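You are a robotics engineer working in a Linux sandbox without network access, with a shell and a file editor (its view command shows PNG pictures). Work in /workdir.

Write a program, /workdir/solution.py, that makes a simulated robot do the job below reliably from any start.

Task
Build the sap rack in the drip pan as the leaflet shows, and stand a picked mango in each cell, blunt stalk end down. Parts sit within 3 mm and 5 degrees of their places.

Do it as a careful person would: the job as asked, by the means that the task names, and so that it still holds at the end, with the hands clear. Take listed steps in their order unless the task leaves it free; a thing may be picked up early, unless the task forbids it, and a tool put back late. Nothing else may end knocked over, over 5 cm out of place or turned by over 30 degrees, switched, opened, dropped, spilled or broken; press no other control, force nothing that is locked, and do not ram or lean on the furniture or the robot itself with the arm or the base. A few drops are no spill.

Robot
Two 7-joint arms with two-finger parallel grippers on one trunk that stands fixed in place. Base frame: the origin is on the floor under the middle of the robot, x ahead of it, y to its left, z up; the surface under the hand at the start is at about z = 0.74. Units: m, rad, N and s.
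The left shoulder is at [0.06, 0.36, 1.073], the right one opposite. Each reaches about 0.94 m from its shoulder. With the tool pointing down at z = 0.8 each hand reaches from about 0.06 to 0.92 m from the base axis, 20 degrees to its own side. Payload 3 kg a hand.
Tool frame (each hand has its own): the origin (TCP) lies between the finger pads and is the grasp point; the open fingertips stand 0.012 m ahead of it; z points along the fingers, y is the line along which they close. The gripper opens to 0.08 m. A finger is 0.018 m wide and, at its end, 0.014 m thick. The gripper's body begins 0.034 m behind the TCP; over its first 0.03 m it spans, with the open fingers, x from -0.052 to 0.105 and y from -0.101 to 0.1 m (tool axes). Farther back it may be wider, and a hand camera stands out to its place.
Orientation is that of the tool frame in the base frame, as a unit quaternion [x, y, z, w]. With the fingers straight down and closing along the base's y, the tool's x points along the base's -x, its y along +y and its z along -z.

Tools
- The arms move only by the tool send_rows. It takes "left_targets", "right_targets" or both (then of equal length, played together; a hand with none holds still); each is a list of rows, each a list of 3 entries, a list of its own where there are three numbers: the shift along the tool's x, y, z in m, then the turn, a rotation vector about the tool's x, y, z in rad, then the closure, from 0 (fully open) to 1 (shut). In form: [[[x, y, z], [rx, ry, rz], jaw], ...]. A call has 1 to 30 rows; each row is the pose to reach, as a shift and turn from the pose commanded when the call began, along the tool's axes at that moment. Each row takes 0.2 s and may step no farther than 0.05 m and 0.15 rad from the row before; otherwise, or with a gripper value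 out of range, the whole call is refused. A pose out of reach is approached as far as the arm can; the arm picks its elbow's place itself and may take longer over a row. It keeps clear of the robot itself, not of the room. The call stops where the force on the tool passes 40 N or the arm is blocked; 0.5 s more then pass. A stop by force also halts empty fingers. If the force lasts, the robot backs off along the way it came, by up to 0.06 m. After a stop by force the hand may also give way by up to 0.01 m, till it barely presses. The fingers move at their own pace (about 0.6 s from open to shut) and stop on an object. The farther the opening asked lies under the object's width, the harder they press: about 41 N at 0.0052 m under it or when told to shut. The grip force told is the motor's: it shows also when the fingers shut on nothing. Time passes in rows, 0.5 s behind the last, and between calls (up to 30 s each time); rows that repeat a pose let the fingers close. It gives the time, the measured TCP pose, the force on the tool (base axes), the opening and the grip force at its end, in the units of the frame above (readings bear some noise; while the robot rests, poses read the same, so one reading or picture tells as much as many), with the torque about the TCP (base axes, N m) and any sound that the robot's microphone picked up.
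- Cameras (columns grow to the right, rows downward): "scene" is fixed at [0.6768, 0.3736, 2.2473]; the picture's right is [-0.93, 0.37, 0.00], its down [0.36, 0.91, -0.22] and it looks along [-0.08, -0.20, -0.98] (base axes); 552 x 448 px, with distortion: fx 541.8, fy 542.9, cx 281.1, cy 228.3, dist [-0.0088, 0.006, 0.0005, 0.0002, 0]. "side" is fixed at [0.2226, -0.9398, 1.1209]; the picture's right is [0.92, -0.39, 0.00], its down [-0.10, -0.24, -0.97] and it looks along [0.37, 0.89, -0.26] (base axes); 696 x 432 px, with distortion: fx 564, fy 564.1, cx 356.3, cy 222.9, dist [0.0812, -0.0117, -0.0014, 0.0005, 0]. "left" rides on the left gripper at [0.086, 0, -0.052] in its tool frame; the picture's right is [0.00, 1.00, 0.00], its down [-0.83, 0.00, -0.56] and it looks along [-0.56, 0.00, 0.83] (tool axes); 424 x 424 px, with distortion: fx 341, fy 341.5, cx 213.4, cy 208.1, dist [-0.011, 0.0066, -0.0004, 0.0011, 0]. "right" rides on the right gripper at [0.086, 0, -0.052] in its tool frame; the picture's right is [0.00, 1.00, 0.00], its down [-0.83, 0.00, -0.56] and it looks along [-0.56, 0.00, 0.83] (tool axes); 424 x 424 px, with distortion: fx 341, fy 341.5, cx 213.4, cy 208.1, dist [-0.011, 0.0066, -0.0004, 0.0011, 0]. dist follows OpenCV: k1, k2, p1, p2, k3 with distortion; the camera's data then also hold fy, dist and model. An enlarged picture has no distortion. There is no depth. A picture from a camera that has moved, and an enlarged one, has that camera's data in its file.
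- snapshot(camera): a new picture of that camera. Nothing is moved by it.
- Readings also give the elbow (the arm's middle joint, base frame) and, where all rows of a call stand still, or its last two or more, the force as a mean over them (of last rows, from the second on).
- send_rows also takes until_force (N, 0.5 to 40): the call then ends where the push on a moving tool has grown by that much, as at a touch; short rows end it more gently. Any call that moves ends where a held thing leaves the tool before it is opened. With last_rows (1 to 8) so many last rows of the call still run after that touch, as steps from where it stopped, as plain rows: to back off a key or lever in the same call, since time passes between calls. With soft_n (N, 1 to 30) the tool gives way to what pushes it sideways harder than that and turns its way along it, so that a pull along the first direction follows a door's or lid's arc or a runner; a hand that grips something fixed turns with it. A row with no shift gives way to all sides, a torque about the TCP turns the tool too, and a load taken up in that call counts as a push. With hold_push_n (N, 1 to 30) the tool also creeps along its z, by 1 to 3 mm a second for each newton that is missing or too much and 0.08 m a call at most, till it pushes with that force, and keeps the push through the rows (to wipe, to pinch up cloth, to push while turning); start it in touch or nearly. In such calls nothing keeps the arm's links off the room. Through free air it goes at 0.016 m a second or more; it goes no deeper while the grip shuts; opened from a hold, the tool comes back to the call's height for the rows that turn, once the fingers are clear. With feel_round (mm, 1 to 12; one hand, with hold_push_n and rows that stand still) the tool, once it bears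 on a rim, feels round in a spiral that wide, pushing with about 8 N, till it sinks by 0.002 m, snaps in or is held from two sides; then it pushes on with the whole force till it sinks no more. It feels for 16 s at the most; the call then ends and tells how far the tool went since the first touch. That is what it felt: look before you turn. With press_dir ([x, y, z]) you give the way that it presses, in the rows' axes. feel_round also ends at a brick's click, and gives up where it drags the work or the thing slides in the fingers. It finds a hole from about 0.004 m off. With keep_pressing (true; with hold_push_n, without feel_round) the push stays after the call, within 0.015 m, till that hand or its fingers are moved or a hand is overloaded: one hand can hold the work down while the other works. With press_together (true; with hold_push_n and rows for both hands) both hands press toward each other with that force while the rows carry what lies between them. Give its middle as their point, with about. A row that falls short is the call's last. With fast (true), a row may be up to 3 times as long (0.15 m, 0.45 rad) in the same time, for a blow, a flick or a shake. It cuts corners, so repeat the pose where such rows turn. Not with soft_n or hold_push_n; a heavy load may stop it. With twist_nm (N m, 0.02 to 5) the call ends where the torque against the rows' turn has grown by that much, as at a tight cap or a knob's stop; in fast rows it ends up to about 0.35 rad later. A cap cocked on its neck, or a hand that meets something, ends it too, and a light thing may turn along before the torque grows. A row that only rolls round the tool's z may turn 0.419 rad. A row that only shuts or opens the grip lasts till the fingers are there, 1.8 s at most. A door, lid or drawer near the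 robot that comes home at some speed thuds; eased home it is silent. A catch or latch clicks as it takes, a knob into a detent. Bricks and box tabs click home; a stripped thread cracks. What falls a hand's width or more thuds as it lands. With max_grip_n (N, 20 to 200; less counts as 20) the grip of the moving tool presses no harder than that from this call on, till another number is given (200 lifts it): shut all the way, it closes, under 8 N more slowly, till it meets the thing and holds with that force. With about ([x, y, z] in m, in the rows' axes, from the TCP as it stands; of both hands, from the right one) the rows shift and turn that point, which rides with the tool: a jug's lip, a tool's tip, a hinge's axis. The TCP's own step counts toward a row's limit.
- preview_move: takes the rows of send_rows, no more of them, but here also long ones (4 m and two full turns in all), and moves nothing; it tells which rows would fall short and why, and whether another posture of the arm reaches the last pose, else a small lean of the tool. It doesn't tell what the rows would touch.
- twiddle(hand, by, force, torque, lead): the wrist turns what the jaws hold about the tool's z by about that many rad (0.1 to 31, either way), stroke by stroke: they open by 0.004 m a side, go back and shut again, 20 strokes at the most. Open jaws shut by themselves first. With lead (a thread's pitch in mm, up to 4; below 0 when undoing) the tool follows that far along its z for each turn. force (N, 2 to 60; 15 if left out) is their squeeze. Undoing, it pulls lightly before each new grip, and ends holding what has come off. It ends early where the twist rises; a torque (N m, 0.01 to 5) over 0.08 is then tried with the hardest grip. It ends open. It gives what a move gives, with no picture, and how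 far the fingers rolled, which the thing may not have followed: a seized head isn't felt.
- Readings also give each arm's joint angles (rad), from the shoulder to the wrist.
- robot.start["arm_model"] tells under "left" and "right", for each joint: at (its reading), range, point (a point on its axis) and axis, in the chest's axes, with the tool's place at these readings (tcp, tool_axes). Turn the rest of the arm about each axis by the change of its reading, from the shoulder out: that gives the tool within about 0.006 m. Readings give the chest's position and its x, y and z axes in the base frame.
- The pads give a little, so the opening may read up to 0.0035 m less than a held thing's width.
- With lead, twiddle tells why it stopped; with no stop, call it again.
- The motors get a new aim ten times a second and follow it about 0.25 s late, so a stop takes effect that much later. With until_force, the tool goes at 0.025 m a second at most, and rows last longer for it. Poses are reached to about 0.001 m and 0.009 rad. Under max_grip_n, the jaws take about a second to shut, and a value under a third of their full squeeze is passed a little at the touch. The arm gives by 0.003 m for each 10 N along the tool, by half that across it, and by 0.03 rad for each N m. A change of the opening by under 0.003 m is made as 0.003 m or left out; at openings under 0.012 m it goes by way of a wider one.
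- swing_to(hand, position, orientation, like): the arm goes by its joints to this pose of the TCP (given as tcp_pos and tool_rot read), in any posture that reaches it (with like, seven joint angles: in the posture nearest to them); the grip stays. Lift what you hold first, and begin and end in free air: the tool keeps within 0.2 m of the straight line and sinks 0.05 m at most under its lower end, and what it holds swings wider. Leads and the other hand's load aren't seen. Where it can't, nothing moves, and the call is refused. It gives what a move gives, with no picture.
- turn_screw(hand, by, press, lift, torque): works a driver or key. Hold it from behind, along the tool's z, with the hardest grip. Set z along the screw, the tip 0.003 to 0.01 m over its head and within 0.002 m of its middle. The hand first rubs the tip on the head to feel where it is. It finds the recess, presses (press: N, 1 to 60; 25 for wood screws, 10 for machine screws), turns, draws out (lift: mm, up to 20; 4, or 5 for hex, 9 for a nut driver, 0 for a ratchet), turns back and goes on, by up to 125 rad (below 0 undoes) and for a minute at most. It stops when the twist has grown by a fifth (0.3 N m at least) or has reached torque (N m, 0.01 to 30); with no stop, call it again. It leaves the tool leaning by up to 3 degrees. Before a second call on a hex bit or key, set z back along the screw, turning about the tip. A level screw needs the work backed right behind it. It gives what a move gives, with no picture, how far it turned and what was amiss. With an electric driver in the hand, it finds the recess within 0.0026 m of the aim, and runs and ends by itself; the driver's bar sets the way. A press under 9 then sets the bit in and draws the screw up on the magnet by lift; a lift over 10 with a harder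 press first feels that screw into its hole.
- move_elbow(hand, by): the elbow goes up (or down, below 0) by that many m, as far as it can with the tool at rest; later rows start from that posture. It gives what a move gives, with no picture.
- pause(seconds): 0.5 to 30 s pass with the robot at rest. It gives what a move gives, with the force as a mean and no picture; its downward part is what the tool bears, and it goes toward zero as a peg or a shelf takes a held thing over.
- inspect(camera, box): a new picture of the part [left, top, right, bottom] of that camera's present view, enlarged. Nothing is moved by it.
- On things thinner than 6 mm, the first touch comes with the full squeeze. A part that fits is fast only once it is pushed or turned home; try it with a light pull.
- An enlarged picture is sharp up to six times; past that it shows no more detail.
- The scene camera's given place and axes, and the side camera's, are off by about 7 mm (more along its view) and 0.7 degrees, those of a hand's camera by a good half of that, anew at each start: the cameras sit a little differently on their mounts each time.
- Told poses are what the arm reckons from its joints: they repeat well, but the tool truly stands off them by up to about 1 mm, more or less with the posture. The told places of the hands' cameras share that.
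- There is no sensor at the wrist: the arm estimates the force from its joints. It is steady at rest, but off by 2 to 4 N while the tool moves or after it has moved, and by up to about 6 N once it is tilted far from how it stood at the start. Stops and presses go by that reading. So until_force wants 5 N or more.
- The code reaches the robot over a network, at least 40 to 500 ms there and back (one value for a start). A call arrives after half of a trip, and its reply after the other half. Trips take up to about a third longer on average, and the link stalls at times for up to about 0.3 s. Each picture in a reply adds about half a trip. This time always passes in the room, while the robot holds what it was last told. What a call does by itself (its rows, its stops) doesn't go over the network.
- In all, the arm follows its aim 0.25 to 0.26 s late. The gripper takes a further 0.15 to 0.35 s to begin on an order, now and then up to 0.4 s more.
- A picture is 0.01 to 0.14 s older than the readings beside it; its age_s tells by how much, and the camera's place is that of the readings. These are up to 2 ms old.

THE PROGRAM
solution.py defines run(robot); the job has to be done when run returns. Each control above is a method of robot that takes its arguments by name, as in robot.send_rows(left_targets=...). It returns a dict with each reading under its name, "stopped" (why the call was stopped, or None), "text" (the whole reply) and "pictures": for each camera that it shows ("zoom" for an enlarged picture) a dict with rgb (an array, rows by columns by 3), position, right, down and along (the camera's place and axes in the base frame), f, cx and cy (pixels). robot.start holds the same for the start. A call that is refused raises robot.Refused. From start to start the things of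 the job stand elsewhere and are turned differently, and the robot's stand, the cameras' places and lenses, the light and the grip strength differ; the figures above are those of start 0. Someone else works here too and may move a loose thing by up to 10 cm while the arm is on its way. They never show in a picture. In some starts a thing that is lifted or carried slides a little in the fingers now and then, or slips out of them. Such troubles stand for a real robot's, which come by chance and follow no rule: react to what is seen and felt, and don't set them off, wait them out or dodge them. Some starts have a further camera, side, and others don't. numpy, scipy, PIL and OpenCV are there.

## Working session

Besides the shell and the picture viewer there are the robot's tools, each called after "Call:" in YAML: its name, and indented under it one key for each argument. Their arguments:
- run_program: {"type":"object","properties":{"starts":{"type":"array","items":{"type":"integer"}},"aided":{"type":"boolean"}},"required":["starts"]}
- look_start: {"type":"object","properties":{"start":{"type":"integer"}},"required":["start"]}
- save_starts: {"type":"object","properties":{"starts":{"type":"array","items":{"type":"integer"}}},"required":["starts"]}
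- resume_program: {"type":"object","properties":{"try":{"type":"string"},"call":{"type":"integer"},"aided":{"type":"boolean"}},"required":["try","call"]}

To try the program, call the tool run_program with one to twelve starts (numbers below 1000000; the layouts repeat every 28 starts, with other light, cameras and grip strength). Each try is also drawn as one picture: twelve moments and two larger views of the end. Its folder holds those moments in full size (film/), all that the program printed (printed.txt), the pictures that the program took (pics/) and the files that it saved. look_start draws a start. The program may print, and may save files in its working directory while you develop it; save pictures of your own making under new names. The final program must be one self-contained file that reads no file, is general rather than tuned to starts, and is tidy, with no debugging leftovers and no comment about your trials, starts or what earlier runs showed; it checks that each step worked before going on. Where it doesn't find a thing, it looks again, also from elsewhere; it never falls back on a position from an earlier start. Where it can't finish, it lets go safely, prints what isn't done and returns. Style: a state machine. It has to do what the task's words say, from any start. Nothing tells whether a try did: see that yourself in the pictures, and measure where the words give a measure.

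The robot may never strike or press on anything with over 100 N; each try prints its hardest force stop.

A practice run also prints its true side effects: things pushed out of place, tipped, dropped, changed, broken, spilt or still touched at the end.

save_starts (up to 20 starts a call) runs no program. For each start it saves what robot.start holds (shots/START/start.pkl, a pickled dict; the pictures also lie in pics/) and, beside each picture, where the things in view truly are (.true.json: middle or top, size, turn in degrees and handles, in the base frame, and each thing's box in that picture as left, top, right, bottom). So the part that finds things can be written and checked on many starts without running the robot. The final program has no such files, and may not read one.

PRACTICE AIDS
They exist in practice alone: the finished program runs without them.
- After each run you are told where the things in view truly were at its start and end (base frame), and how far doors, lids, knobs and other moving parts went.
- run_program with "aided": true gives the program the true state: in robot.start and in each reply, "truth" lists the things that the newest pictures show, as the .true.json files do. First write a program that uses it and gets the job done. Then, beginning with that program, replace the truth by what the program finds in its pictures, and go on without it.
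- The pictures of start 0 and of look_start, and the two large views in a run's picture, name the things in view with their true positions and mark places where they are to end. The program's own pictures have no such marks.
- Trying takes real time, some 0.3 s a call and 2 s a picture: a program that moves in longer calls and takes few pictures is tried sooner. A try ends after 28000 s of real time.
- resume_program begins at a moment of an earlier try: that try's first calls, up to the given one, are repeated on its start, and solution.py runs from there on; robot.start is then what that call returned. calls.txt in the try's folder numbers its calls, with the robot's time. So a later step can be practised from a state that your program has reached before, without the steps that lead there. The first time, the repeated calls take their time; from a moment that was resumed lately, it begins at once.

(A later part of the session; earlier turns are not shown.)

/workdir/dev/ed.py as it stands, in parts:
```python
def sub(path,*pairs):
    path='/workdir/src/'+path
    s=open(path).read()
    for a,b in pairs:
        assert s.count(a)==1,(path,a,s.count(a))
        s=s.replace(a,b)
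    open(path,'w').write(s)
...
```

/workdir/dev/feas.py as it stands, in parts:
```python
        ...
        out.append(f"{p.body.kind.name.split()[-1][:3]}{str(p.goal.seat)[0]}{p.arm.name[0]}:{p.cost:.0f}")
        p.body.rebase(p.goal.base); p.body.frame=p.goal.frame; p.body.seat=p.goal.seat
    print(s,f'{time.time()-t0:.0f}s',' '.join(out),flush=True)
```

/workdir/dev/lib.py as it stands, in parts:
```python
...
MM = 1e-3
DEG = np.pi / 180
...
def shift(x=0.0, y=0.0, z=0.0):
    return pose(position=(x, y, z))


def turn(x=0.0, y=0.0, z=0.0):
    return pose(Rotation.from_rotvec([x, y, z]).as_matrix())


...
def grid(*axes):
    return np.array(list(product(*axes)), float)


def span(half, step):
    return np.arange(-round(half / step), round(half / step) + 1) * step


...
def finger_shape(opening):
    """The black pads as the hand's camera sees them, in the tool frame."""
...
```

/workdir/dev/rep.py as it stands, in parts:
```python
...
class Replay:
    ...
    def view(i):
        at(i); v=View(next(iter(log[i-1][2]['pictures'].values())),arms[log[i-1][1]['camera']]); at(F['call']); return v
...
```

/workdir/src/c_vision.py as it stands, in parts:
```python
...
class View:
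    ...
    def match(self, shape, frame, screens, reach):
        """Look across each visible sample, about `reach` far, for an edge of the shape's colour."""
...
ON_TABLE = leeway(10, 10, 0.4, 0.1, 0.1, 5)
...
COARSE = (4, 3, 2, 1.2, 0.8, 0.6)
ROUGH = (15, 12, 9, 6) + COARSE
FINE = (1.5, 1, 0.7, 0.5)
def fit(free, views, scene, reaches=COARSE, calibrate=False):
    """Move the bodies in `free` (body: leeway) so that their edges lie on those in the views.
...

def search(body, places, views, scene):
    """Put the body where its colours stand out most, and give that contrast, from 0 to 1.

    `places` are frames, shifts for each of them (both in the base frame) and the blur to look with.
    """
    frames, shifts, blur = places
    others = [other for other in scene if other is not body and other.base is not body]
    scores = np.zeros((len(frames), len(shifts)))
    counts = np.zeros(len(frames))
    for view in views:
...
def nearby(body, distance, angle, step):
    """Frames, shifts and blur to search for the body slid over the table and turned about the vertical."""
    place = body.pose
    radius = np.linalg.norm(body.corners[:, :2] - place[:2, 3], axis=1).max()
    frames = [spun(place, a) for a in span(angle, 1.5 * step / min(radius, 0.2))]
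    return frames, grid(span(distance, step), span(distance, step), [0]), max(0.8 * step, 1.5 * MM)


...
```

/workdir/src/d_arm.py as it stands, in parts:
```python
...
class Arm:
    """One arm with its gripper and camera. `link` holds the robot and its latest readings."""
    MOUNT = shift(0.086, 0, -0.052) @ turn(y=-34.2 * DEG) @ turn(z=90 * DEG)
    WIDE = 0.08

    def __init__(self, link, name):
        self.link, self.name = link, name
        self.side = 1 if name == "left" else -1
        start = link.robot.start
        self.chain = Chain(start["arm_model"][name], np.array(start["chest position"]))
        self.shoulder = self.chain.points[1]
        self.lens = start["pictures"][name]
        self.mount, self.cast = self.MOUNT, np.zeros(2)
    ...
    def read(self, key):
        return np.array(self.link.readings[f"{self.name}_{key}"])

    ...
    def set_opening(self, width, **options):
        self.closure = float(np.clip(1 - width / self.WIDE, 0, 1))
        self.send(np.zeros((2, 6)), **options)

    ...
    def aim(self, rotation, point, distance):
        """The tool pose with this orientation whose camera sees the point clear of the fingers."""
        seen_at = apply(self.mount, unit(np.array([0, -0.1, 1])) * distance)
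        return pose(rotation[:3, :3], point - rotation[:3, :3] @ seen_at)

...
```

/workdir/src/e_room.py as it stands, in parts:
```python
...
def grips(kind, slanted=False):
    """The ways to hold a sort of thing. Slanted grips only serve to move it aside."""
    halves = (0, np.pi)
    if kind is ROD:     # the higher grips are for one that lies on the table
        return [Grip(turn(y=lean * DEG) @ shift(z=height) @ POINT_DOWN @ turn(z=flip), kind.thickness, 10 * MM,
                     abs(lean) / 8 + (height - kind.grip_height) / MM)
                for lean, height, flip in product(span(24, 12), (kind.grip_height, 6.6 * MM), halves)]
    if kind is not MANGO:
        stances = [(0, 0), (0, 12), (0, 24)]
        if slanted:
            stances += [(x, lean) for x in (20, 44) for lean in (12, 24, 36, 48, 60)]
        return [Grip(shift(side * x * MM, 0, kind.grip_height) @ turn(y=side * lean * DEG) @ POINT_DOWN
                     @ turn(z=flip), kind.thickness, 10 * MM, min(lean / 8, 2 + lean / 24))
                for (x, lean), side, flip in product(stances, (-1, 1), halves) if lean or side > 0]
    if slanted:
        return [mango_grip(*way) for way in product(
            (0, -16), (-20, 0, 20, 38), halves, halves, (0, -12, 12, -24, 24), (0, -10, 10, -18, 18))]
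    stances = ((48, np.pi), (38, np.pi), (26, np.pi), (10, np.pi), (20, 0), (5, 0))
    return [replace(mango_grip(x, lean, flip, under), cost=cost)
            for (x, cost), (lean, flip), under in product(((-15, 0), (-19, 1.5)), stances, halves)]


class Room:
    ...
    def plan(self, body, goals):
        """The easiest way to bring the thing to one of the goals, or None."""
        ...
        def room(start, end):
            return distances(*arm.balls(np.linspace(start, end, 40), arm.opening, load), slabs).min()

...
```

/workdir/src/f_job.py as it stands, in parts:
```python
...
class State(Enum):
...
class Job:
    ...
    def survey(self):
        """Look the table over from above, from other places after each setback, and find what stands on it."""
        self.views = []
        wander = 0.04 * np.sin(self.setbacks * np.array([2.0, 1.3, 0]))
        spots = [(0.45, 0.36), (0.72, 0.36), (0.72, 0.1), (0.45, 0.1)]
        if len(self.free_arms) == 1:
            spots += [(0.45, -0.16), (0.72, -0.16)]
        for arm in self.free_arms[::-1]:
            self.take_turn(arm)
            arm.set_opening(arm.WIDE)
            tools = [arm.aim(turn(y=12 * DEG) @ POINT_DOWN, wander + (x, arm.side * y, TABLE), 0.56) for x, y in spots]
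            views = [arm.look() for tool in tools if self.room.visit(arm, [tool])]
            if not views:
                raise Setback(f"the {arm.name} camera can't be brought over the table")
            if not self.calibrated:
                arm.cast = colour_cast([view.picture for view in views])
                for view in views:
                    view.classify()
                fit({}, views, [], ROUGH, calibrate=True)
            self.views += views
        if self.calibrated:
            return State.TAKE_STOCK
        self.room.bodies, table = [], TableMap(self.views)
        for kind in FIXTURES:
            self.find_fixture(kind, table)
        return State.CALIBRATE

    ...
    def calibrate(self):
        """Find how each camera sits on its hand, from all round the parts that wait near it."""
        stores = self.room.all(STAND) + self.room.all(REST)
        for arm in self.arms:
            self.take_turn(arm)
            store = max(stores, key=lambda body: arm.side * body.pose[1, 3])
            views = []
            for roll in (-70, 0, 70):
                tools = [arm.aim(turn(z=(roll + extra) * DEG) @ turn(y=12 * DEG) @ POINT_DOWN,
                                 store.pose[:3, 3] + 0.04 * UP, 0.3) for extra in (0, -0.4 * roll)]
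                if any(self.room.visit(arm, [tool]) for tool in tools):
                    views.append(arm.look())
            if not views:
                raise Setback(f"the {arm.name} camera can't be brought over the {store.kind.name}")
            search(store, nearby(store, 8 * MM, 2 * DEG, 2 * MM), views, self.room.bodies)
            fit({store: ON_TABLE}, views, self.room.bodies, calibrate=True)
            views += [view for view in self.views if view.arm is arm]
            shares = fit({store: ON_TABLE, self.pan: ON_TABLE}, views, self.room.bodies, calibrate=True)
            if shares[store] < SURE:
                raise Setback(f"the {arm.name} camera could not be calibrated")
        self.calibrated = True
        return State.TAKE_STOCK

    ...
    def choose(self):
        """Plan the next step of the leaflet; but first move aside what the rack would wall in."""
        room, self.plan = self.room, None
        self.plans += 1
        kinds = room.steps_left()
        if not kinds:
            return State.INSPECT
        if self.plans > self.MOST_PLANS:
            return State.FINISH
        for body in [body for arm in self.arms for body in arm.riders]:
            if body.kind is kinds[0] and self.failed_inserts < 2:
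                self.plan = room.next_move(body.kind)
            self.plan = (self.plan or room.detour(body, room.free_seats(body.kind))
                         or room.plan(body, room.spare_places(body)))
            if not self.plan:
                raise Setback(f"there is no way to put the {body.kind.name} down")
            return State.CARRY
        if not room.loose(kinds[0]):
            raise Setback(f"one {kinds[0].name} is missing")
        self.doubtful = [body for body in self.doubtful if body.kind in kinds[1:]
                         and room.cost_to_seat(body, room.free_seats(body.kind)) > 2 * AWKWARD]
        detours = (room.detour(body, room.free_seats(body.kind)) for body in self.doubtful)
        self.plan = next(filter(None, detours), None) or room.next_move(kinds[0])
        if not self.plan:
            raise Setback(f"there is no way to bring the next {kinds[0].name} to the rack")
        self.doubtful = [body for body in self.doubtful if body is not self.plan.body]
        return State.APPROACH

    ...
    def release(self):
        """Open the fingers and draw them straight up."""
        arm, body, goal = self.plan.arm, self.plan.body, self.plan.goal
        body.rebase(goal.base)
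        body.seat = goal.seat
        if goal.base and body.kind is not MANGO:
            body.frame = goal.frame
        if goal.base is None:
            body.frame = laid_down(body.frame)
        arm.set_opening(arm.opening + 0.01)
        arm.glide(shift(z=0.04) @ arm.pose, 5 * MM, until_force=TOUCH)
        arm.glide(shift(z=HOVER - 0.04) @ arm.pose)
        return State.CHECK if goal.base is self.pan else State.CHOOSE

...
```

View /tmp/a.png

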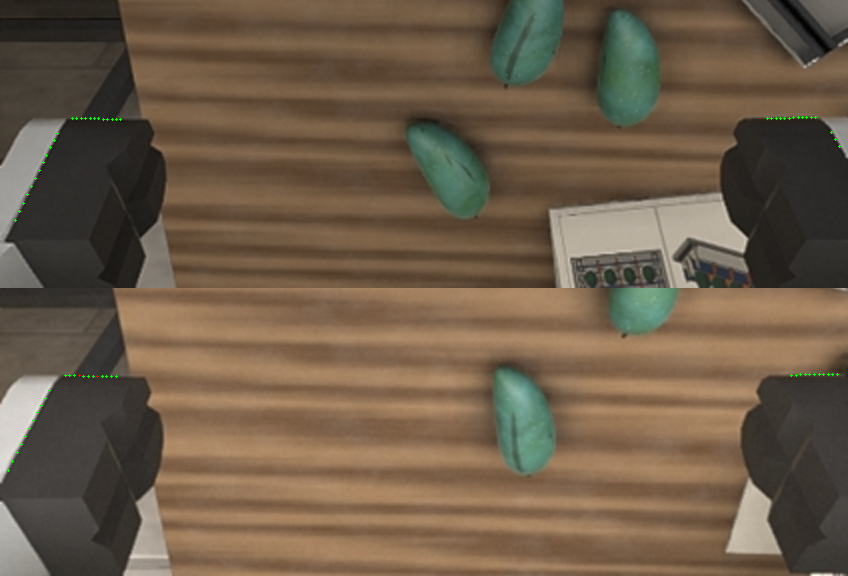

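```bash
cd /workdir/dev; python3 - <<'EOF'
from ed import *
sub('c_vision.py',
('''def search(body, places, views, scene):
''','''def find_mount(views):
    """A first measure of how a camera sits on its hand, from the fingers in its views."""
    arm, results = views[0].arm, []
    for offset in grid((-3, 3), (-3, 3), (-7, 0, 7)):
        arm.mount = arm.MOUNT @ shift(*offset * MM)
        fit({}, views, [], ROUGH, calibrate=True)
        matches = [view.match(finger_shape(view.opening)[0], view.tool, [], 0.3 * MM) for view in views]
        results.append((sum(match.confirmed.sum() for match in matches if match), arm.mount))
    arm.mount = max(results, key=lambda result: result[0])[1]


def search(body, places, views, scene):
'''),
('ROUGH = (15, 12, 9, 6) + COARSE','ROUGH = (9, 6) + COARSE'))
sub('d_arm.py',('    WIDE = 0.08\n','    WIDE, HALF_OPEN = 0.08, 0.05\n'))
sub('e_room.py',
('''            (0, -16), (-20, 0, 20, 38), halves, halves, (0, -12, 12, -24, 24), (0, -10, 10, -18, 18))]''',
 '''            (0, -16, -26), (-20, 0, 20, 38), halves, halves, span(33, 11), (0, -10, 10, -18, 18))]'''))
sub('f_job.py',
('''            arm.set_opening(arm.WIDE)
            tools = [arm.aim(turn(y=12''','''            arm.set_opening(arm.WIDE if self.calibrated else arm.HALF_OPEN)
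            tools = [arm.aim(turn(y=12'''),
('''                fit({}, views, [], ROUGH, calibrate=True)
''','''                find_mount(views)
'''),
('''            search(store, nearby(store, 8 * MM, 2 * DEG, 2 * MM), views, self.room.bodies)
            fit({store: ON_TABLE}, views, self.room.bodies, calibrate=True)
''','''            for reaches in (COARSE, ROUGH, ROUGH, ROUGH):
                search(store, nearby(store, 8 * MM, 2 * DEG, 2 * MM), views, self.room.bodies)
                if fit({store: ON_TABLE}, views, self.room.bodies, reaches, calibrate=True)[store] > 0.7:
                    break
'''),
('''        self.doubtful = [body for body in self.doubtful if body is not self.plan.body]
        return State.APPROACH''','''        return State.APPROACH'''),
('''        body.seat = goal.seat
        if goal.base and''','''        body.seat = goal.seat
        self.doubtful = [other for other in self.doubtful if other is not body]
        if goal.base and'''))
s=open('feas.py').read()
s=s.replace("p.body.seat=p.goal.seat","p.body.seat=p.goal.seat; job.doubtful=[b for b in job.doubtful if b is not p.body]")
open('feas.py','w').write(s)
EOF
cd ..; ./build.sh debug; python3 dev/feas.py 6; grep -n "span(33" src/e_room.py
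```

```text
6 26s manNl:10 pla0r:0 pla1r:0 rod0l:0 rod1l:1 rai0l:0 rai1l:1 div0r:0 div1r:0 div2r:0 man3r:4 man2l:2 man1r:5 man0r:5
68:            (0, -16, -26), (-20, 0, 20, 38), halves, halves, span(33, 11), (0, -10, 10, -18, 18))]
```

Call:
run_program:
  starts: [34,28,29,32,33,35,37,40,42,43,45,46]
  aided: true

```text
start 34: the program ran to its end; ended at 686 s after 345 calls; force stops 0; side effects: sap mango on the floor; picture: runs/028_start34/film.png
truly, at the start (base frame, m): drip pan middle [0.63, 0.054, 0.753], turned 157.0 degrees; end plate middle [0.663, -0.258, 0.795], turned 1.0 degrees; end plate middle [0.664, -0.3, 0.795], turned 1.0 degrees; cell divider middle [0.659, -0.132, 0.766], turned 1.0 degrees; cell divider middle [0.66, -0.174, 0.766], turned 1.0 degrees; cell divider middle [0.662, -0.216, 0.766], turned 1.0 degrees; bearer rod middle [0.724, 0.407, 0.761], turned -72.0 degrees; side rail middle [0.804, 0.433, 0.766], turned -72.0 degrees; bearer rod middle [0.764, 0.42, 0.761], turned -72.0 degrees; side rail middle [0.844, 0.447, 0.766], turned -72.0 degrees; picked mango middle [0.808, -0.169, 0.763], turned -8.0 degrees; picked mango middle [0.853, -0.261, 0.763], turned 4.0 degrees; picked mango middle [0.811, -0.378, 0.763], turned -24.0 degrees; picked mango middle [0.885, 0.062, 0.763], turned -94.0 degrees; plate stand middle [0.662, -0.216, 0.75], turned -89.0 degrees; rail rest middle [0.784, 0.427, 0.751], turned -72.0 degrees
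truly, at the end (base frame, m): drip pan middle [0.63, 0.054, 0.753], turned 157.0 degrees; end plate middle [0.663, -0.258, 0.795], turned 1.0 degrees; end plate middle [0.664, -0.3, 0.795], turned 1.0 degrees; cell divider middle [0.659, -0.132, 0.766], turned 1.0 degrees; cell divider middle [0.66, -0.174, 0.766], turned 1.0 degrees; cell divider middle [0.662, -0.216, 0.766], turned 1.0 degrees; bearer rod middle [0.724, 0.407, 0.761], turned -72.0 degrees; side rail middle [0.804, 0.433, 0.766], turned -72.0 degrees; bearer rod middle [0.764, 0.42, 0.761], turned -72.0 degrees; side rail middle [0.844, 0.447, 0.766], turned -72.0 degrees; picked mango middle [0.808, -0.169, 0.763], turned -8.0 degrees; picked mango middle [0.853, -0.261, 0.763], turned 4.0 degrees; picked mango middle [0.811, -0.378, 0.763], turned -24.0 degrees; picked mango middle [0.888, 0.066, 0.023], turned -136.0 degrees
grasp: a thing has slipped out of the fingers
choose: there is no way to put the mango down
choose: there is no way to put the mango down
choose: there is no way to put the mango down
choose: there is no way to put the mango down
choose: there is no way to put the mango down
choose: there is no way to put the mango down
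choose: there is no way to put the mango down
choose: there is no way to put the mango down
choose: there is no way to put the mango down
choose: there is no way to put the mango down
choose: there is no way to put the mango down
choose: there is no way to put the mango down
Not seen in place: end plate, end plate, bearer rod, bearer rod, side rail, side rail, cell divider, cell divider, cell divider, mango, mango, mango, mango.

start 28: the program ran to its end; ended at 940 s after 643 calls; force stops 0; side effects: none; picture: runs/028_start28/film.png
truly, at the start (base frame, m): drip pan middle [0.527, 0.002, 0.753], turned 78.0 degrees; end plate middle [0.5, -0.352, 0.795], turned 35.0 degrees; end plate middle [0.524, -0.386, 0.795], turned 35.0 degrees; cell divider middle [0.428, -0.249, 0.766], turned 35.0 degrees; cell divider middle [0.452, -0.283, 0.766], turned 35.0 degrees; cell divider middle [0.476, -0.318, 0.766], turned 35.0 degrees; bearer rod middle [0.566, 0.362, 0.761], turned -88.0 degrees; side rail middle [0.65, 0.365, 0.766], turned -88.0 degrees; bearer rod middle [0.608, 0.364, 0.761], turned -88.0 degrees; side rail middle [0.692, 0.367, 0.766], turned -88.0 degrees; picked mango middle [0.695, -0.232, 0.763], turned 1.0 degrees; picked mango middle [0.677, -0.324, 0.763], turned -5.0 degrees; picked mango middle [0.732, -0.422, 0.763], turned 17.0 degrees; picked mango middle [0.688, 0.05, 0.763], turned -91.0 degrees; plate stand middle [0.476, -0.318, 0.75], turned -55.0 degrees; rail rest middle [0.629, 0.364, 0.751], turned -88.0 degrees
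truly, at the end (base frame, m): drip pan middle [0.527, 0.002, 0.753], turned 78.0 degrees; end plate middle [0.554, 0.137, 0.792], turned 168.0 degrees; end plate middle [0.497, -0.133, 0.792], turned -12.0 degrees; cell divider middle [0.54, 0.07, 0.821], turned 168.0 degrees; cell divider middle [0.526, 0.002, 0.821], turned 168.0 degrees; cell divider middle [0.511, -0.065, 0.821], turned 168.0 degrees; bearer rod middle [0.508, 0.006, 0.784], turned -102.0 degrees; side rail middle [0.56, -0.005, 0.821], turned -102.0 degrees; bearer rod middle [0.543, -0.001, 0.784], turned -102.0 degrees; side rail middle [0.492, 0.009, 0.821], turned -102.0 degrees; picked mango middle [0.508, -0.103, 0.842], turned 130.0 degrees; picked mango middle [0.536, 0.042, 0.839], turned -82.0 degrees; picked mango middle [0.549, 0.103, 0.84], turned -43.0 degrees; picked mango middle [0.521, -0.033, 0.84], turned 56.0 degrees
The rack is built and the mangoes stand in it.

start 29: the program ran to its end; ended at 1183 s after 659 calls; force stops 0; side effects: none; picture: runs/028_start29/film.png
truly, at the start (base frame, m): drip pan middle [0.602, -0.063, 0.753], turned -98.0 degrees; end plate middle [0.513, -0.416, 0.795], turned -19.0 degrees; end plate middle [0.499, -0.455, 0.795], turned -19.0 degrees; cell divider middle [0.554, -0.297, 0.766], turned -19.0 degrees; cell divider middle [0.54, -0.336, 0.766], turned -19.0 degrees; cell divider middle [0.526, -0.376, 0.766], turned -19.0 degrees; bearer rod middle [0.688, 0.311, 0.761], turned -74.0 degrees; side rail middle [0.769, 0.334, 0.766], turned -74.0 degrees; bearer rod middle [0.728, 0.323, 0.761], turned -74.0 degrees; side rail middle [0.81, 0.345, 0.766], turned -74.0 degrees; picked mango middle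 [0.77, -0.259, 0.763], turned 3.0 degrees; picked mango middle [0.711, -0.374, 0.763], turned -5.0 degrees; picked mango middle [0.691, -0.48, 0.763], turned -13.0 degrees; picked mango middle [0.773, -0.113, 0.763], turned -59.0 degrees; plate stand middle [0.526, -0.376, 0.75], turned -109.0 degrees; rail rest middle [0.749, 0.329, 0.751], turned -74.0 degrees
truly, at the end (base frame, m): drip pan middle [0.602, -0.063, 0.753], turned -98.0 degrees; end plate middle [0.583, -0.2, 0.792], turned -8.0 degrees; end plate middle [0.621, 0.074, 0.792], turned 172.0 degrees; cell divider middle [0.602, -0.063, 0.821], turned -8.0 degrees; cell divider middle [0.593, -0.131, 0.821], turned -8.0 degrees; cell divider middle [0.612, 0.006, 0.821], turned -8.0 degrees; bearer rod middle [0.62, -0.066, 0.784], turned -98.0 degrees; side rail middle [0.637, -0.067, 0.821], turned -98.0 degrees; bearer rod middle [0.585, -0.061, 0.784], turned -98.0 degrees; side rail middle [0.568, -0.058, 0.821], turned -98.0 degrees; picked mango middle [0.77, -0.259, 0.763], turned 3.0 degrees; picked mango middle [0.711, -0.374, 0.763], turned -5.0 degrees; picked mango middle [0.691, -0.48, 0.763], turned -13.0 degrees; picked mango middle [0.617, 0.038, 0.838], turned -144.0 degrees
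Not seen in place: mango, mango, mango.

start 32: the program ran to its end; ended at 939 s after 564 calls; force stops 0; side effects: none; picture: runs/028_start32/film.png
truly, at the start (base frame, m): drip pan middle [0.422, -0.014, 0.753], turned 146.0 degrees; end plate middle [0.459, -0.385, 0.795], turned -28.0 degrees; end plate middle [0.439, -0.422, 0.795], turned -28.0 degrees; cell divider middle [0.519, -0.275, 0.766], turned -28.0 degrees; cell divider middle [0.499, -0.312, 0.766], turned -28.0 degrees; cell divider middle [0.479, -0.348, 0.766], turned -28.0 degrees; bearer rod middle [0.444, 0.32, 0.761], turned -62.0 degrees; side rail middle [0.518, 0.36, 0.766], turned -62.0 degrees; bearer rod middle [0.481, 0.34, 0.761], turned -62.0 degrees; side rail middle [0.555, 0.38, 0.766], turned -62.0 degrees; picked mango middle [0.712, -0.219, 0.763], turned -8.0 degrees; picked mango middle [0.683, -0.317, 0.763], turned -15.0 degrees; picked mango middle [0.667, -0.435, 0.763], turned 11.0 degrees; picked mango middle [0.7, -0.098, 0.763], turned -81.0 degrees; rail rest middle [0.5, 0.35, 0.751], turned -62.0 degrees; plate stand middle [0.479, -0.348, 0.75], turned -118.0 degrees
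truly, at the end (base frame, m): drip pan middle [0.422, -0.014, 0.753], turned 146.0 degrees; end plate middle [0.307, 0.063, 0.792], turned 56.0 degrees; end plate middle [0.536, -0.091, 0.792], turned 56.0 degrees; cell divider middle [0.478, -0.053, 0.822], turned 56.0 degrees; cell divider middle [0.421, -0.014, 0.822], turned 56.0 degrees; cell divider middle [0.363, 0.024, 0.822], turned 56.0 degrees; bearer rod middle [0.431, 0.0, 0.784], turned -34.0 degrees; side rail middle [0.44, 0.014, 0.822], turned -34.0 degrees; bearer rod middle [0.411, -0.029, 0.784], turned -34.0 degrees; side rail middle [0.402, -0.043, 0.821], turned -34.0 degrees; picked mango middle [0.511, -0.069, 0.841], turned -127.0 degrees; picked mango middle [0.445, -0.028, 0.839], turned -25.0 degrees; picked mango middle [0.331, 0.048, 0.839], turned -23.0 degrees; picked mango middle [0.388, 0.01, 0.839], turned -21.0 degrees
The rack is built and the mangoes stand in it.

start 33: the program ran to its end; ended at 878 s after 579 calls; force stops 0; side effects: none; picture: runs/028_start33/film.png
truly, at the start (base frame, m): drip pan middle [0.454, 0.05, 0.753], turned -174.0 degrees; end plate middle [0.443, -0.221, 0.795], turned 34.0 degrees; end plate middle [0.466, -0.256, 0.795], turned 34.0 degrees; cell divider middle [0.373, -0.116, 0.766], turned 34.0 degrees; cell divider middle [0.396, -0.151, 0.766], turned 34.0 degrees; cell divider middle [0.42, -0.186, 0.766], turned 34.0 degrees; bearer rod middle [0.495, 0.362, 0.761], turned -78.0 degrees; side rail middle [0.577, 0.378, 0.766], turned -78.0 degrees; bearer rod middle [0.536, 0.37, 0.761], turned -78.0 degrees; side rail middle [0.619, 0.387, 0.766], turned -78.0 degrees; picked mango middle [0.605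, -0.111, 0.763], turned -13.0 degrees; picked mango middle [0.701, -0.221, 0.763], turned 8.0 degrees; picked mango middle [0.622, -0.321, 0.763], turned 5.0 degrees; picked mango middle [0.725, 0.044, 0.763], turned -64.0 degrees; rail rest middle [0.557, 0.374, 0.751], turned -78.0 degrees; plate stand middle [0.42, -0.186, 0.75], turned -56.0 degrees
truly, at the end (base frame, m): drip pan middle [0.454, 0.05, 0.753], turned -174.0 degrees; end plate middle [0.591, 0.063, 0.792], turned 96.0 degrees; end plate middle [0.316, 0.034, 0.792], turned 96.0 degrees; cell divider middle [0.385, 0.042, 0.822], turned 96.0 degrees; cell divider middle [0.523, 0.056, 0.822], turned 96.0 degrees; cell divider middle [0.453, 0.049, 0.822], turned 96.0 degrees; bearer rod middle [0.455, 0.031, 0.784], turned -174.0 degrees; side rail middle [0.457, 0.014, 0.822], turned -174.0 degrees; bearer rod middle [0.452, 0.066, 0.784], turned -174.0 degrees; side rail middle [0.45, 0.083, 0.821], turned 6.0 degrees; picked mango middle [0.559, 0.065, 0.841], turned -106.0 degrees; picked mango middle [0.49, 0.053, 0.838], turned 156.0 degrees; picked mango middle [0.419, 0.052, 0.84], turned -83.0 degrees; picked mango middle [0.349, 0.033, 0.841], turned 87.0 degrees
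The rack is built and the mangoes stand in it.

start 35: the program ran to its end; ended at 897 s after 591 calls; force stops 0; side effects: none; picture: runs/028_start35/film.png
truly, at the start (base frame, m): drip pan middle [0.468, 0.022, 0.753], turned -153.0 degrees; end plate middle [0.468, -0.322, 0.795], turned -28.0 degrees; end plate middle [0.448, -0.358, 0.795], turned -28.0 degrees; cell divider middle [0.528, -0.211, 0.766], turned -28.0 degrees; cell divider middle [0.508, -0.248, 0.766], turned -28.0 degrees; cell divider middle [0.488, -0.285, 0.766], turned -28.0 degrees; bearer rod middle [0.445, 0.321, 0.761], turned -82.0 degrees; side rail middle [0.529, 0.333, 0.766], turned -82.0 degrees; bearer rod middle [0.487, 0.327, 0.761], turned -82.0 degrees; side rail middle [0.571, 0.339, 0.766], turned -82.0 degrees; picked mango middle [0.73, -0.141, 0.763], turned 20.0 degrees; picked mango middle [0.783, -0.28, 0.763], turned -4.0 degrees; picked mango middle [0.721, -0.377, 0.763], turned -13.0 degrees; picked mango middle [0.717, 0.092, 0.763], turned -72.0 degrees; rail rest middle [0.508, 0.33, 0.751], turned -82.0 degrees; plate stand middle [0.488, -0.285, 0.75], turned -118.0 degrees
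truly, at the end (base frame, m): drip pan middle [0.468, 0.022, 0.753], turned -153.0 degrees; end plate middle [0.345, -0.04, 0.792], turned 117.0 degrees; end plate middle [0.592, 0.084, 0.792], turned 117.0 degrees; cell divider middle [0.469, 0.022, 0.822], turned -63.0 degrees; cell divider middle [0.407, -0.009, 0.822], turned -63.0 degrees; cell divider middle [0.53, 0.053, 0.822], turned 117.0 degrees; bearer rod middle [0.477, 0.006, 0.784], turned -153.0 degrees; side rail middle [0.453, 0.053, 0.822], turned -153.0 degrees; bearer rod middle [0.46, 0.037, 0.784], turned -153.0 degrees; side rail middle [0.484, -0.009, 0.821], turned -153.0 degrees; picked mango middle [0.381, -0.023, 0.838], turned -178.0 degrees; picked mango middle [0.49, 0.042, 0.839], turned -10.0 degrees; picked mango middle [0.441, 0.01, 0.84], turned 158.0 degrees; picked mango middle [0.559, 0.073, 0.841], turned -61.0 degrees
The rack is built and the mangoes stand in it.

start 37: the program ran to its end; ended at 829 s after 581 calls; force stops 0; side effects: none; picture: runs/028_start37/film.png
truly, at the start (base frame, m): drip pan middle [0.521, 0.115, 0.753], turned 129.0 degrees; end plate middle [0.576, -0.269, 0.795], turned -1.0 degrees; end plate middle [0.575, -0.311, 0.795], turned -1.0 degrees; cell divider middle [0.578, -0.143, 0.766], turned -1.0 degrees; cell divider middle [0.578, -0.185, 0.766], turned -1.0 degrees; cell divider middle [0.577, -0.227, 0.766], turned -1.0 degrees; bearer rod middle [0.728, 0.347, 0.761], turned -85.0 degrees; side rail middle [0.812, 0.355, 0.766], turned -85.0 degrees; bearer rod middle [0.769, 0.351, 0.761], turned -85.0 degrees; side rail middle [0.854, 0.359, 0.766], turned -85.0 degrees; picked mango middle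 [0.852, -0.102, 0.763], turned -3.0 degrees; picked mango middle [0.819, -0.206, 0.763], turned -8.0 degrees; picked mango middle [0.829, -0.333, 0.763], turned 17.0 degrees; picked mango middle [0.859, 0.09, 0.763], turned -68.0 degrees; plate stand middle [0.577, -0.227, 0.75], turned -91.0 degrees; rail rest middle [0.791, 0.353, 0.751], turned -85.0 degrees
truly, at the end (base frame, m): drip pan middle [0.521, 0.115, 0.753], turned 129.0 degrees; end plate middle [0.434, 0.223, 0.792], turned 39.0 degrees; end plate middle [0.607, 0.008, 0.792], turned 39.0 degrees; cell divider middle [0.477, 0.169, 0.822], turned 39.0 degrees; cell divider middle [0.521, 0.115, 0.822], turned 39.0 degrees; cell divider middle [0.563, 0.061, 0.822], turned 39.0 degrees; bearer rod middle [0.535, 0.125, 0.784], turned -51.0 degrees; side rail middle [0.547, 0.137, 0.822], turned -51.0 degrees; bearer rod middle [0.507, 0.104, 0.784], turned -51.0 degrees; side rail middle [0.493, 0.093, 0.821], turned -51.0 degrees; picked mango middle [0.589, 0.037, 0.841], turned -124.0 degrees; picked mango middle [0.539, 0.094, 0.839], turned -35.0 degrees; picked mango middle [0.496, 0.148, 0.839], turned -36.0 degrees; picked mango middle [0.458, 0.196, 0.84], turned 20.0 degrees
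The rack is built and the mangoes stand in it.

start 40: the program ran to its end; ended at 906 s after 609 calls; force stops 0; side effects: none; picture: runs/028_start40/film.png
truly, at the start (base frame, m): drip pan middle [0.593, 0.043, 0.753], turned -97.0 degrees; end plate middle [0.548, -0.332, 0.795], turned 31.0 degrees; end plate middle [0.569, -0.368, 0.795], turned 31.0 degrees; cell divider middle [0.484, -0.224, 0.766], turned 31.0 degrees; cell divider middle [0.505, -0.26, 0.766], turned 31.0 degrees; cell divider middle [0.526, -0.296, 0.766], turned 31.0 degrees; bearer rod middle [0.507, 0.451, 0.761], turned -100.0 degrees; side rail middle [0.591, 0.437, 0.766], turned -100.0 degrees; bearer rod middle [0.549, 0.444, 0.761], turned -100.0 degrees; side rail middle [0.632, 0.429, 0.766], turned -100.0 degrees; picked mango middle [0.774, -0.174, 0.763], turned -6.0 degrees; picked mango middle [0.79, -0.283, 0.763], turned 2.0 degrees; picked mango middle [0.706, -0.41, 0.763], turned -8.0 degrees; picked mango middle [0.754, -0.047, 0.763], turned -67.0 degrees; plate stand middle [0.526, -0.296, 0.75], turned -59.0 degrees; rail rest middle [0.57, 0.44, 0.751], turned -100.0 degrees
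truly, at the end (base frame, m): drip pan middle [0.593, 0.043, 0.753], turned -97.0 degrees; end plate middle [0.612, 0.18, 0.792], turned 172.0 degrees; end plate middle [0.576, -0.093, 0.792], turned -8.0 degrees; cell divider middle [0.585, -0.025, 0.822], turned -8.0 degrees; cell divider middle [0.603, 0.111, 0.822], turned 173.0 degrees; cell divider middle [0.594, 0.043, 0.822], turned 173.0 degrees; bearer rod middle [0.611, 0.039, 0.784], turned -97.0 degrees; side rail middle [0.629, 0.039, 0.822], turned -97.0 degrees; bearer rod middle [0.577, 0.045, 0.784], turned -97.0 degrees; side rail middle [0.56, 0.048, 0.822], turned -97.0 degrees; picked mango middle [0.585, -0.059, 0.842], turned 168.0 degrees; picked mango middle [0.605, 0.077, 0.839], turned 180.0 degrees; picked mango middle [0.593, 0.01, 0.839], turned -80.0 degrees; picked mango middle [0.603, 0.148, 0.841], turned -8.0 degrees
The rack is built and the mangoes stand in it.

start 42: the program ran to its end; ended at 859 s after 593 calls; force stops 0; side effects: none; picture: runs/028_start42/film.png
truly, at the start (base frame, m): drip pan middle [0.405, 0.096, 0.753], turned -140.0 degrees; end plate middle [0.505, -0.257, 0.795], turned 2.0 degrees; end plate middle [0.506, -0.299, 0.795], turned 2.0 degrees; cell divider middle [0.501, -0.131, 0.766], turned 2.0 degrees; cell divider middle [0.502, -0.173, 0.766], turned 2.0 degrees; cell divider middle [0.504, -0.215, 0.766], turned 2.0 degrees; bearer rod middle [0.455, 0.462, 0.761], turned -99.0 degrees; side rail middle [0.538, 0.449, 0.766], turned -99.0 degrees; bearer rod middle [0.496, 0.456, 0.761], turned -99.0 degrees; side rail middle [0.58, 0.442, 0.766], turned -99.0 degrees; picked mango middle [0.767, -0.119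, 0.763], turned 5.0 degrees; picked mango middle [0.753, -0.211, 0.763], turned 5.0 degrees; picked mango middle [0.784, -0.299, 0.763], turned -2.0 degrees; picked mango middle [0.735, 0.138, 0.763], turned -120.0 degrees; plate stand middle [0.504, -0.215, 0.75], turned -88.0 degrees; rail rest middle [0.518, 0.452, 0.751], turned -99.0 degrees
truly, at the end (base frame, m): drip pan middle [0.405, 0.096, 0.753], turned -140.0 degrees; end plate middle [0.51, 0.186, 0.792], turned 130.0 degrees; end plate middle [0.3, 0.007, 0.792], turned 130.0 degrees; cell divider middle [0.458, 0.142, 0.821], turned 130.0 degrees; cell divider middle [0.405, 0.097, 0.821], turned 131.0 degrees; cell divider middle [0.353, 0.052, 0.821], turned 131.0 degrees; bearer rod middle [0.417, 0.084, 0.784], turned -139.0 degrees; side rail middle [0.383, 0.123, 0.821], turned -139.0 degrees; bearer rod middle [0.394, 0.11, 0.784], turned -140.0 degrees; side rail middle [0.428, 0.071, 0.821], turned -139.0 degrees; picked mango middle [0.373, 0.072, 0.839], turned 47.0 degrees; picked mango middle [0.33, 0.033, 0.838], turned -137.0 degrees; picked mango middle [0.432, 0.121, 0.838], turned -153.0 degrees; picked mango middle [0.483, 0.169, 0.841], turned -46.0 degrees
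The rack is built and the mangoes stand in it.

start 43: the program ran to its end; ended at 930 s after 575 calls; force stops 0; side effects: none; picture: runs/028_start43/film.png
truly, at the start (base frame, m): drip pan middle [0.57, 0.044, 0.753], turned 156.0 degrees; end plate middle [0.617, -0.297, 0.795], turned 25.0 degrees; end plate middle [0.635, -0.335, 0.795], turned 25.0 degrees; cell divider middle [0.564, -0.183, 0.766], turned 25.0 degrees; cell divider middle [0.582, -0.221, 0.766], turned 25.0 degrees; cell divider middle [0.6, -0.259, 0.766], turned 25.0 degrees; bearer rod middle [0.705, 0.336, 0.761], turned -75.0 degrees; side rail middle [0.787, 0.359, 0.766], turned -75.0 degrees; bearer rod middle [0.746, 0.347, 0.761], turned -75.0 degrees; side rail middle [0.827, 0.37, 0.766], turned -75.0 degrees; picked mango middle [0.8, -0.192, 0.763], turned -29.0 degrees; picked mango middle [0.82, -0.305, 0.763], turned 0.0 degrees; picked mango middle [0.883, -0.413, 0.763], turned 25.0 degrees; picked mango middle [0.831, 0.019, 0.763], turned -80.0 degrees; plate stand middle [0.6, -0.259, 0.75], turned -65.0 degrees; rail rest middle [0.766, 0.353, 0.751], turned -75.0 degrees
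truly, at the end (base frame, m): drip pan middle [0.57, 0.044, 0.753], turned 156.0 degrees; end plate middle [0.697, -0.012, 0.792], turned 66.0 degrees; end plate middle [0.444, 0.1, 0.792], turned 66.0 degrees; cell divider middle [0.634, 0.016, 0.821], turned 66.0 degrees; cell divider middle [0.507, 0.072, 0.821], turned 66.0 degrees; cell divider middle [0.571, 0.044, 0.821], turned 66.0 degrees; bearer rod middle [0.564, 0.028, 0.784], turned -24.0 degrees; side rail middle [0.556, 0.013, 0.821], turned -24.0 degrees; bearer rod middle [0.578, 0.06, 0.784], turned -24.0 degrees; side rail middle [0.584, 0.076, 0.821], turned -24.0 degrees; picked mango middle [0.542, 0.056, 0.838], turned 130.0 degrees; picked mango middle [0.668, 0.006, 0.841], turned -92.0 degrees; picked mango middle [0.476, 0.088, 0.84], turned 18.0 degrees; picked mango middle [0.602, 0.032, 0.84], turned 100.0 degrees
The rack is built and the mangoes stand in it.

start 45: the program ran to its end; ended at 1028 s after 633 calls; force stops 0; side effects: none; picture: runs/028_start45/film.png
truly, at the start (base frame, m): drip pan middle [0.539, 0.119, 0.753], turned -167.0 degrees; end plate middle [0.485, -0.179, 0.795], turned 20.0 degrees; end plate middle [0.499, -0.219, 0.795], turned 20.0 degrees; cell divider middle [0.442, -0.061, 0.766], turned 20.0 degrees; cell divider middle [0.456, -0.1, 0.766], turned 20.0 degrees; cell divider middle [0.471, -0.14, 0.766], turned 20.0 degrees; bearer rod middle [0.61, 0.48, 0.761], turned -110.0 degrees; side rail middle [0.689, 0.451, 0.766], turned -110.0 degrees; bearer rod middle [0.649, 0.466, 0.761], turned -110.0 degrees; side rail middle [0.729, 0.436, 0.766], turned -110.0 degrees; picked mango middle [0.643, -0.125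, 0.763], turned 2.0 degrees; picked mango middle [0.818, -0.127, 0.763], turned 0.0 degrees; picked mango middle [0.7, -0.276, 0.763], turned 31.0 degrees; picked mango middle [0.774, -0.005, 0.763], turned -93.0 degrees; plate stand middle [0.471, -0.14, 0.75], turned -70.0 degrees; rail rest middle [0.669, 0.458, 0.751], turned -110.0 degrees
truly, at the end (base frame, m): drip pan middle [0.539, 0.119, 0.753], turned -167.0 degrees; end plate middle [0.674, 0.15, 0.792], turned 103.0 degrees; end plate middle [0.404, 0.089, 0.792], turned 103.0 degrees; cell divider middle [0.539, 0.12, 0.821], turned 103.0 degrees; cell divider middle [0.606, 0.135, 0.822], turned 103.0 degrees; cell divider middle [0.472, 0.104, 0.822], turned 103.0 degrees; bearer rod middle [0.544, 0.102, 0.784], turned 13.0 degrees; side rail middle [0.531, 0.153, 0.821], turned 13.0 degrees; bearer rod middle [0.536, 0.137, 0.784], turned 13.0 degrees; side rail middle [0.546, 0.086, 0.821], turned -167.0 degrees; picked mango middle [0.638, 0.143, 0.839], turned 45.0 degrees; picked mango middle [0.577, 0.129, 0.838], turned -141.0 degrees; picked mango middle [0.498, 0.118, 0.838], turned -14.0 degrees; picked mango middle [0.442, 0.098, 0.838], turned -158.0 degrees
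The rack is built and the mangoes stand in it.

start 46: the program ran to its end; ended at 822 s after 570 calls; force stops 0; side effects: none; picture: runs/028_start46/film.png
truly, at the start (base frame, m): drip pan middle [0.552, 0.065, 0.753], turned -47.0 degrees; end plate middle [0.461, -0.318, 0.795], turned -17.0 degrees; end plate middle [0.449, -0.358, 0.795], turned -17.0 degrees; cell divider middle [0.498, -0.197, 0.766], turned -17.0 degrees; cell divider middle [0.485, -0.238, 0.766], turned -17.0 degrees; cell divider middle [0.473, -0.278, 0.766], turned -17.0 degrees; bearer rod middle [0.501, 0.406, 0.761], turned -76.0 degrees; side rail middle [0.583, 0.426, 0.766], turned -76.0 degrees; bearer rod middle [0.542, 0.416, 0.761], turned -76.0 degrees; side rail middle [0.624, 0.436, 0.766], turned -76.0 degrees; picked mango middle [0.705, -0.177, 0.763], turned 3.0 degrees; picked mango middle [0.661, -0.27, 0.763], turned -14.0 degrees; picked mango middle [0.828, -0.341, 0.763], turned 31.0 degrees; picked mango middle [0.764, 0.119, 0.763], turned -83.0 degrees; rail rest middle [0.562, 0.421, 0.751], turned -76.0 degrees; plate stand middle [0.473, -0.278, 0.75], turned -107.0 degrees
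truly, at the end (base frame, m): drip pan middle [0.552, 0.065, 0.753], turned -47.0 degrees; end plate middle [0.646, -0.036, 0.792], turned 43.0 degrees; end plate middle [0.457, 0.164, 0.792], turned 44.0 degrees; cell divider middle [0.6, 0.014, 0.822], turned 43.0 degrees; cell divider middle [0.552, 0.064, 0.822], turned 44.0 degrees; cell divider middle [0.504, 0.115, 0.821], turned 44.0 degrees; bearer rod middle [0.565, 0.076, 0.784], turned -47.0 degrees; side rail middle [0.527, 0.04, 0.821], turned -46.0 degrees; bearer rod middle [0.538, 0.053, 0.784], turned -47.0 degrees; side rail middle [0.577, 0.088, 0.822], turned -47.0 degrees; picked mango middle [0.626, -0.007, 0.841], turned -117.0 degrees; picked mango middle [0.575, 0.041, 0.839], turned -31.0 degrees; picked mango middle [0.525, 0.095, 0.839], turned -33.0 degrees; picked mango middle [0.483, 0.141, 0.84], turned 7.0 degrees
The rack is built and the mangoes stand in it.
```

```bash
cd /workdir
python3 dev/rp.py 028_start29 | cut -c1-800; python3 dev/rp.py 028 | grep -v start29 | sed -E 's/\{[^}]*\}//g; s/\([^)]*\)//g; s/(pla|rod|rai|div)[0-9][lr] //g; s/!!\[[0-9]+\] there is no way to put the mango down!! ?//g' | grep . | cut -c1-230; sed -n '/plan left mango/,/== survey/p' runs/028_start34/debug.txt | cut -c1-170 | head -32
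```

```text
028_start29 pla0r divNr pla1r rod0l {f118 rod 0.76 3,-0,0,-0,0,-0} rod1l rai0l rai1l div0r ~ins div1r div2r man3r(5,-19,up,az180) L1 man2r(26,-15,un,az-45) man2r(26,-15,un,az-45) man2r(26,-15,un,az-45) man2r(26,-15,un,az-45) man2r(26,-15,un,az-45) man2r(26,-15,un,az-45) man2r(26,-15,un,az-45) man2r(26,-15,un,az-45) man2r(26,-15,un,az-45) man2r(26,-15,un,az-45) man2r(26,-15,un,az-45) man2r(26,-15,un,az-45) man2r(26,-15,un,az-45) man2r(26,-15,un,az-45) man2r(26,-15,un,az-45) man2r(26,-15,un,az-45) man2r(26,-15,un,az-45) man2r(26,-15,un,az-45) man2r(26,-15,un,az-45) man2r(26,-15,un,az-45) man2r(26,-15,un,az-45) man2r(26,-15,un,az-45) man2r(26,-15,un,az-45) man2r(26,-15,un,az-45) man2r(26,-15,un,az-45) man2r(26,-15,un,az-45) man2r(26,-15,un,az-45) man2r(26,-15,un,az-45) man2r(26,-15,un,az-45) 

028_start28 manNr        man3r  L1 man2r  L2 man1l   L1 man0r  man0r L4 T:t93 h122,t85 h124,t88 h121,t90 h119
028_start32 ~ins ~ins man3r  L2 man2r    L3 man1r   L2 man0r L3 T:t90 h121,t83 h128,t83 h127,t83 h127
028_start33 man0l L6 man1r  man1r L6 man2r L2 man3l L7 T:t93 h124,t91 h120,t94 h126,t91 h123
028_start34 manNl manNl <[61] lost send_rows > !![61] a thing has slipped out of the fingers!! manNl manNl  manNl  T:t6 h62,t6 h62,t6 h62,t164 h67
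028_start35 ~ins man0r L2 man1r ref[470] ref[470]  L2 man2r  L16 man3l L5 T:t91 h122,t77 h131,t93 h121,t90 h122
028_start37 man3l L2 man2r  man2r L2 man1r L3 man0r L5 T:t88 h123,t82 h128,t83 h127,t89 h119
028_start40  ~ins man3l L5 man2r  L3 man1r man1r man1r  L2 man0r L3 T:t91 h122,t92 h123,t88 h121,t90 h121
028_start42 ~ins ~ins man0r L5 man1l L2 man2r L1 man3l L6 T:t85 h126,t90 h123,t90 h119,t90 h123
028_start43 ref[108] ref[109] ref[110] man3r  L1 man2r  L2 man1l L2 man0r  L5 T:t92 h122,t88 h122,t89 h119,t90 h120
028_start45 ~ins   ~ins ~ins   man0l ~gra ref[471] ref[472] ref[473] ref[473] ref[474] ref[474] ref[474] ref[474] ref[474] NOWATCH  L1 man1r  L16 man2r  L7 man3l  L3 T:t88 h121,t88 h124,t77 h133,t90 h120
028_start46 man3l L1 man2r  L2 man1l  L1 man0r L2 T:t89 h122,t87 h122,t83 h127,t89 h119
[40] plan left mango seat None cost 8.2 lean 33 x -23 camx 0.7 az 119 [ 1.02  0.62  0.08  1.69 -0.75  1.32 -0.68]
[40] == approach cpu 31s real 179s
[41] left at [ 567.3    2.5 1039.6] F [-0.9  0.1 -1.8] w 0.0659 g 0.0
[44] fit81 mango share 1.00 moved [ 1.55  3.64 -0.28  0.01 -0.22 -8.15] at [884.34  61.8  763.43] -94.9
[44] fit82 mango share 1.00 moved [-0.03 -0.01 -0.11  0.01 -0.17  0.02] at [884.34  61.81 763.32] -94.8
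[45] left at [872.6  85.4 890.8] F [-1.2 -0.5 -2.2] w 0.0659 g 0.1
[45] == choose cpu 32s real 183s
[45] plan left mango seat None cost 10.4 lean 29 x -19 camx 0.6 az 119 [ 1.02  0.68  0.07  1.57 -0.65  1.43 -0.59]
[45] == approach cpu 33s real 192s
[46] left at [872.6  85.4 890.7] F [-0.3 -0.3 -2. ] w 0.076 g 0.0
[49] fit83 mango share 1.00 moved [-0.21 -0.39  0.05  0.01 -0.17  0.02] at [883.97  62.06 763.33] -94.8
[49] fit84 mango share 1.00 moved [-0.03  0.    0.05  0.01 -0.16  0.03] at [883.98  62.09 763.37] -94.8
[51] fit85 mango share 0.99 moved [-0.48 -0.01  0.09  0.01 -0.26  0.32] at [884.    62.58 763.41] -94.5
[51] fit86 mango share 0.99 moved [-0.09  0.01  0.06  0.01 -0.26  0.06] at [884.02  62.67 763.46] -94.4
[51] == grasp cpu 34s real 196s
[55] left at [877.   82.1 760. ] F [-1.8 -1.2 -1.1] w 0.076 g 0.0
[59] left at [876.9  83.3 760.8] F [ 0.  -0.7 -2.1] w 0.0572 g 0.5
[60] left at [876.8  83.3 760.8] F [-0.2 -0.6 -1.4] w 0.0518 g 0.0
[61] NOTE lost send_rows 
[61] SETBACK a thing has slipped out of the fingers
[61] == recover cpu 34s real 201s
[62] left at [876.9  83.3 760.9] F [ 0.2 -0.7 -1.6] w 0.0594 g 0.0
[63] left at [877.1  83.6 890.4] F [ 0.   0.  -2.7] w 0.0594 g 0.1
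[63] == survey cpu 34s real 203s
[88] plan left mango seat None cost 11.7 lean 37 x -26 camx 0.8 az 119 [ 1.03  0.57  0.09  1.79 -0.84  1.25 -1.01]
[88] == approach cpu 44s real 234s
[89] left at [ 568.2    2.  1039.9] F [-1.  -0.6 -1.3] w 0.0608 g 0.1
[92] fit123 mango share 0.90 moved [ 0.14  3.16 -0.26  0.02 -0.25 -3.2 ] at [890.25  55.94 763.17] -76.7
[92] fit124 mango share 0.89 moved [-0.03 -0.   -0.06  0.01 -0.17 -0.  ] at [890.24  55.96 763.11] -76.7
[93] left at [878.6  80.9 892.7] F [-1.1 -0.9 -2. ] w 0.0608 g 0.1
[93] == choose cpu 44s real 238s
[93] plan left mango seat None cost 12.6 lean 34 x -25 camx 0.8 az 119 [ 1.03  0.63  0.08  1.67 -0.74  1.36 -0.93]
```

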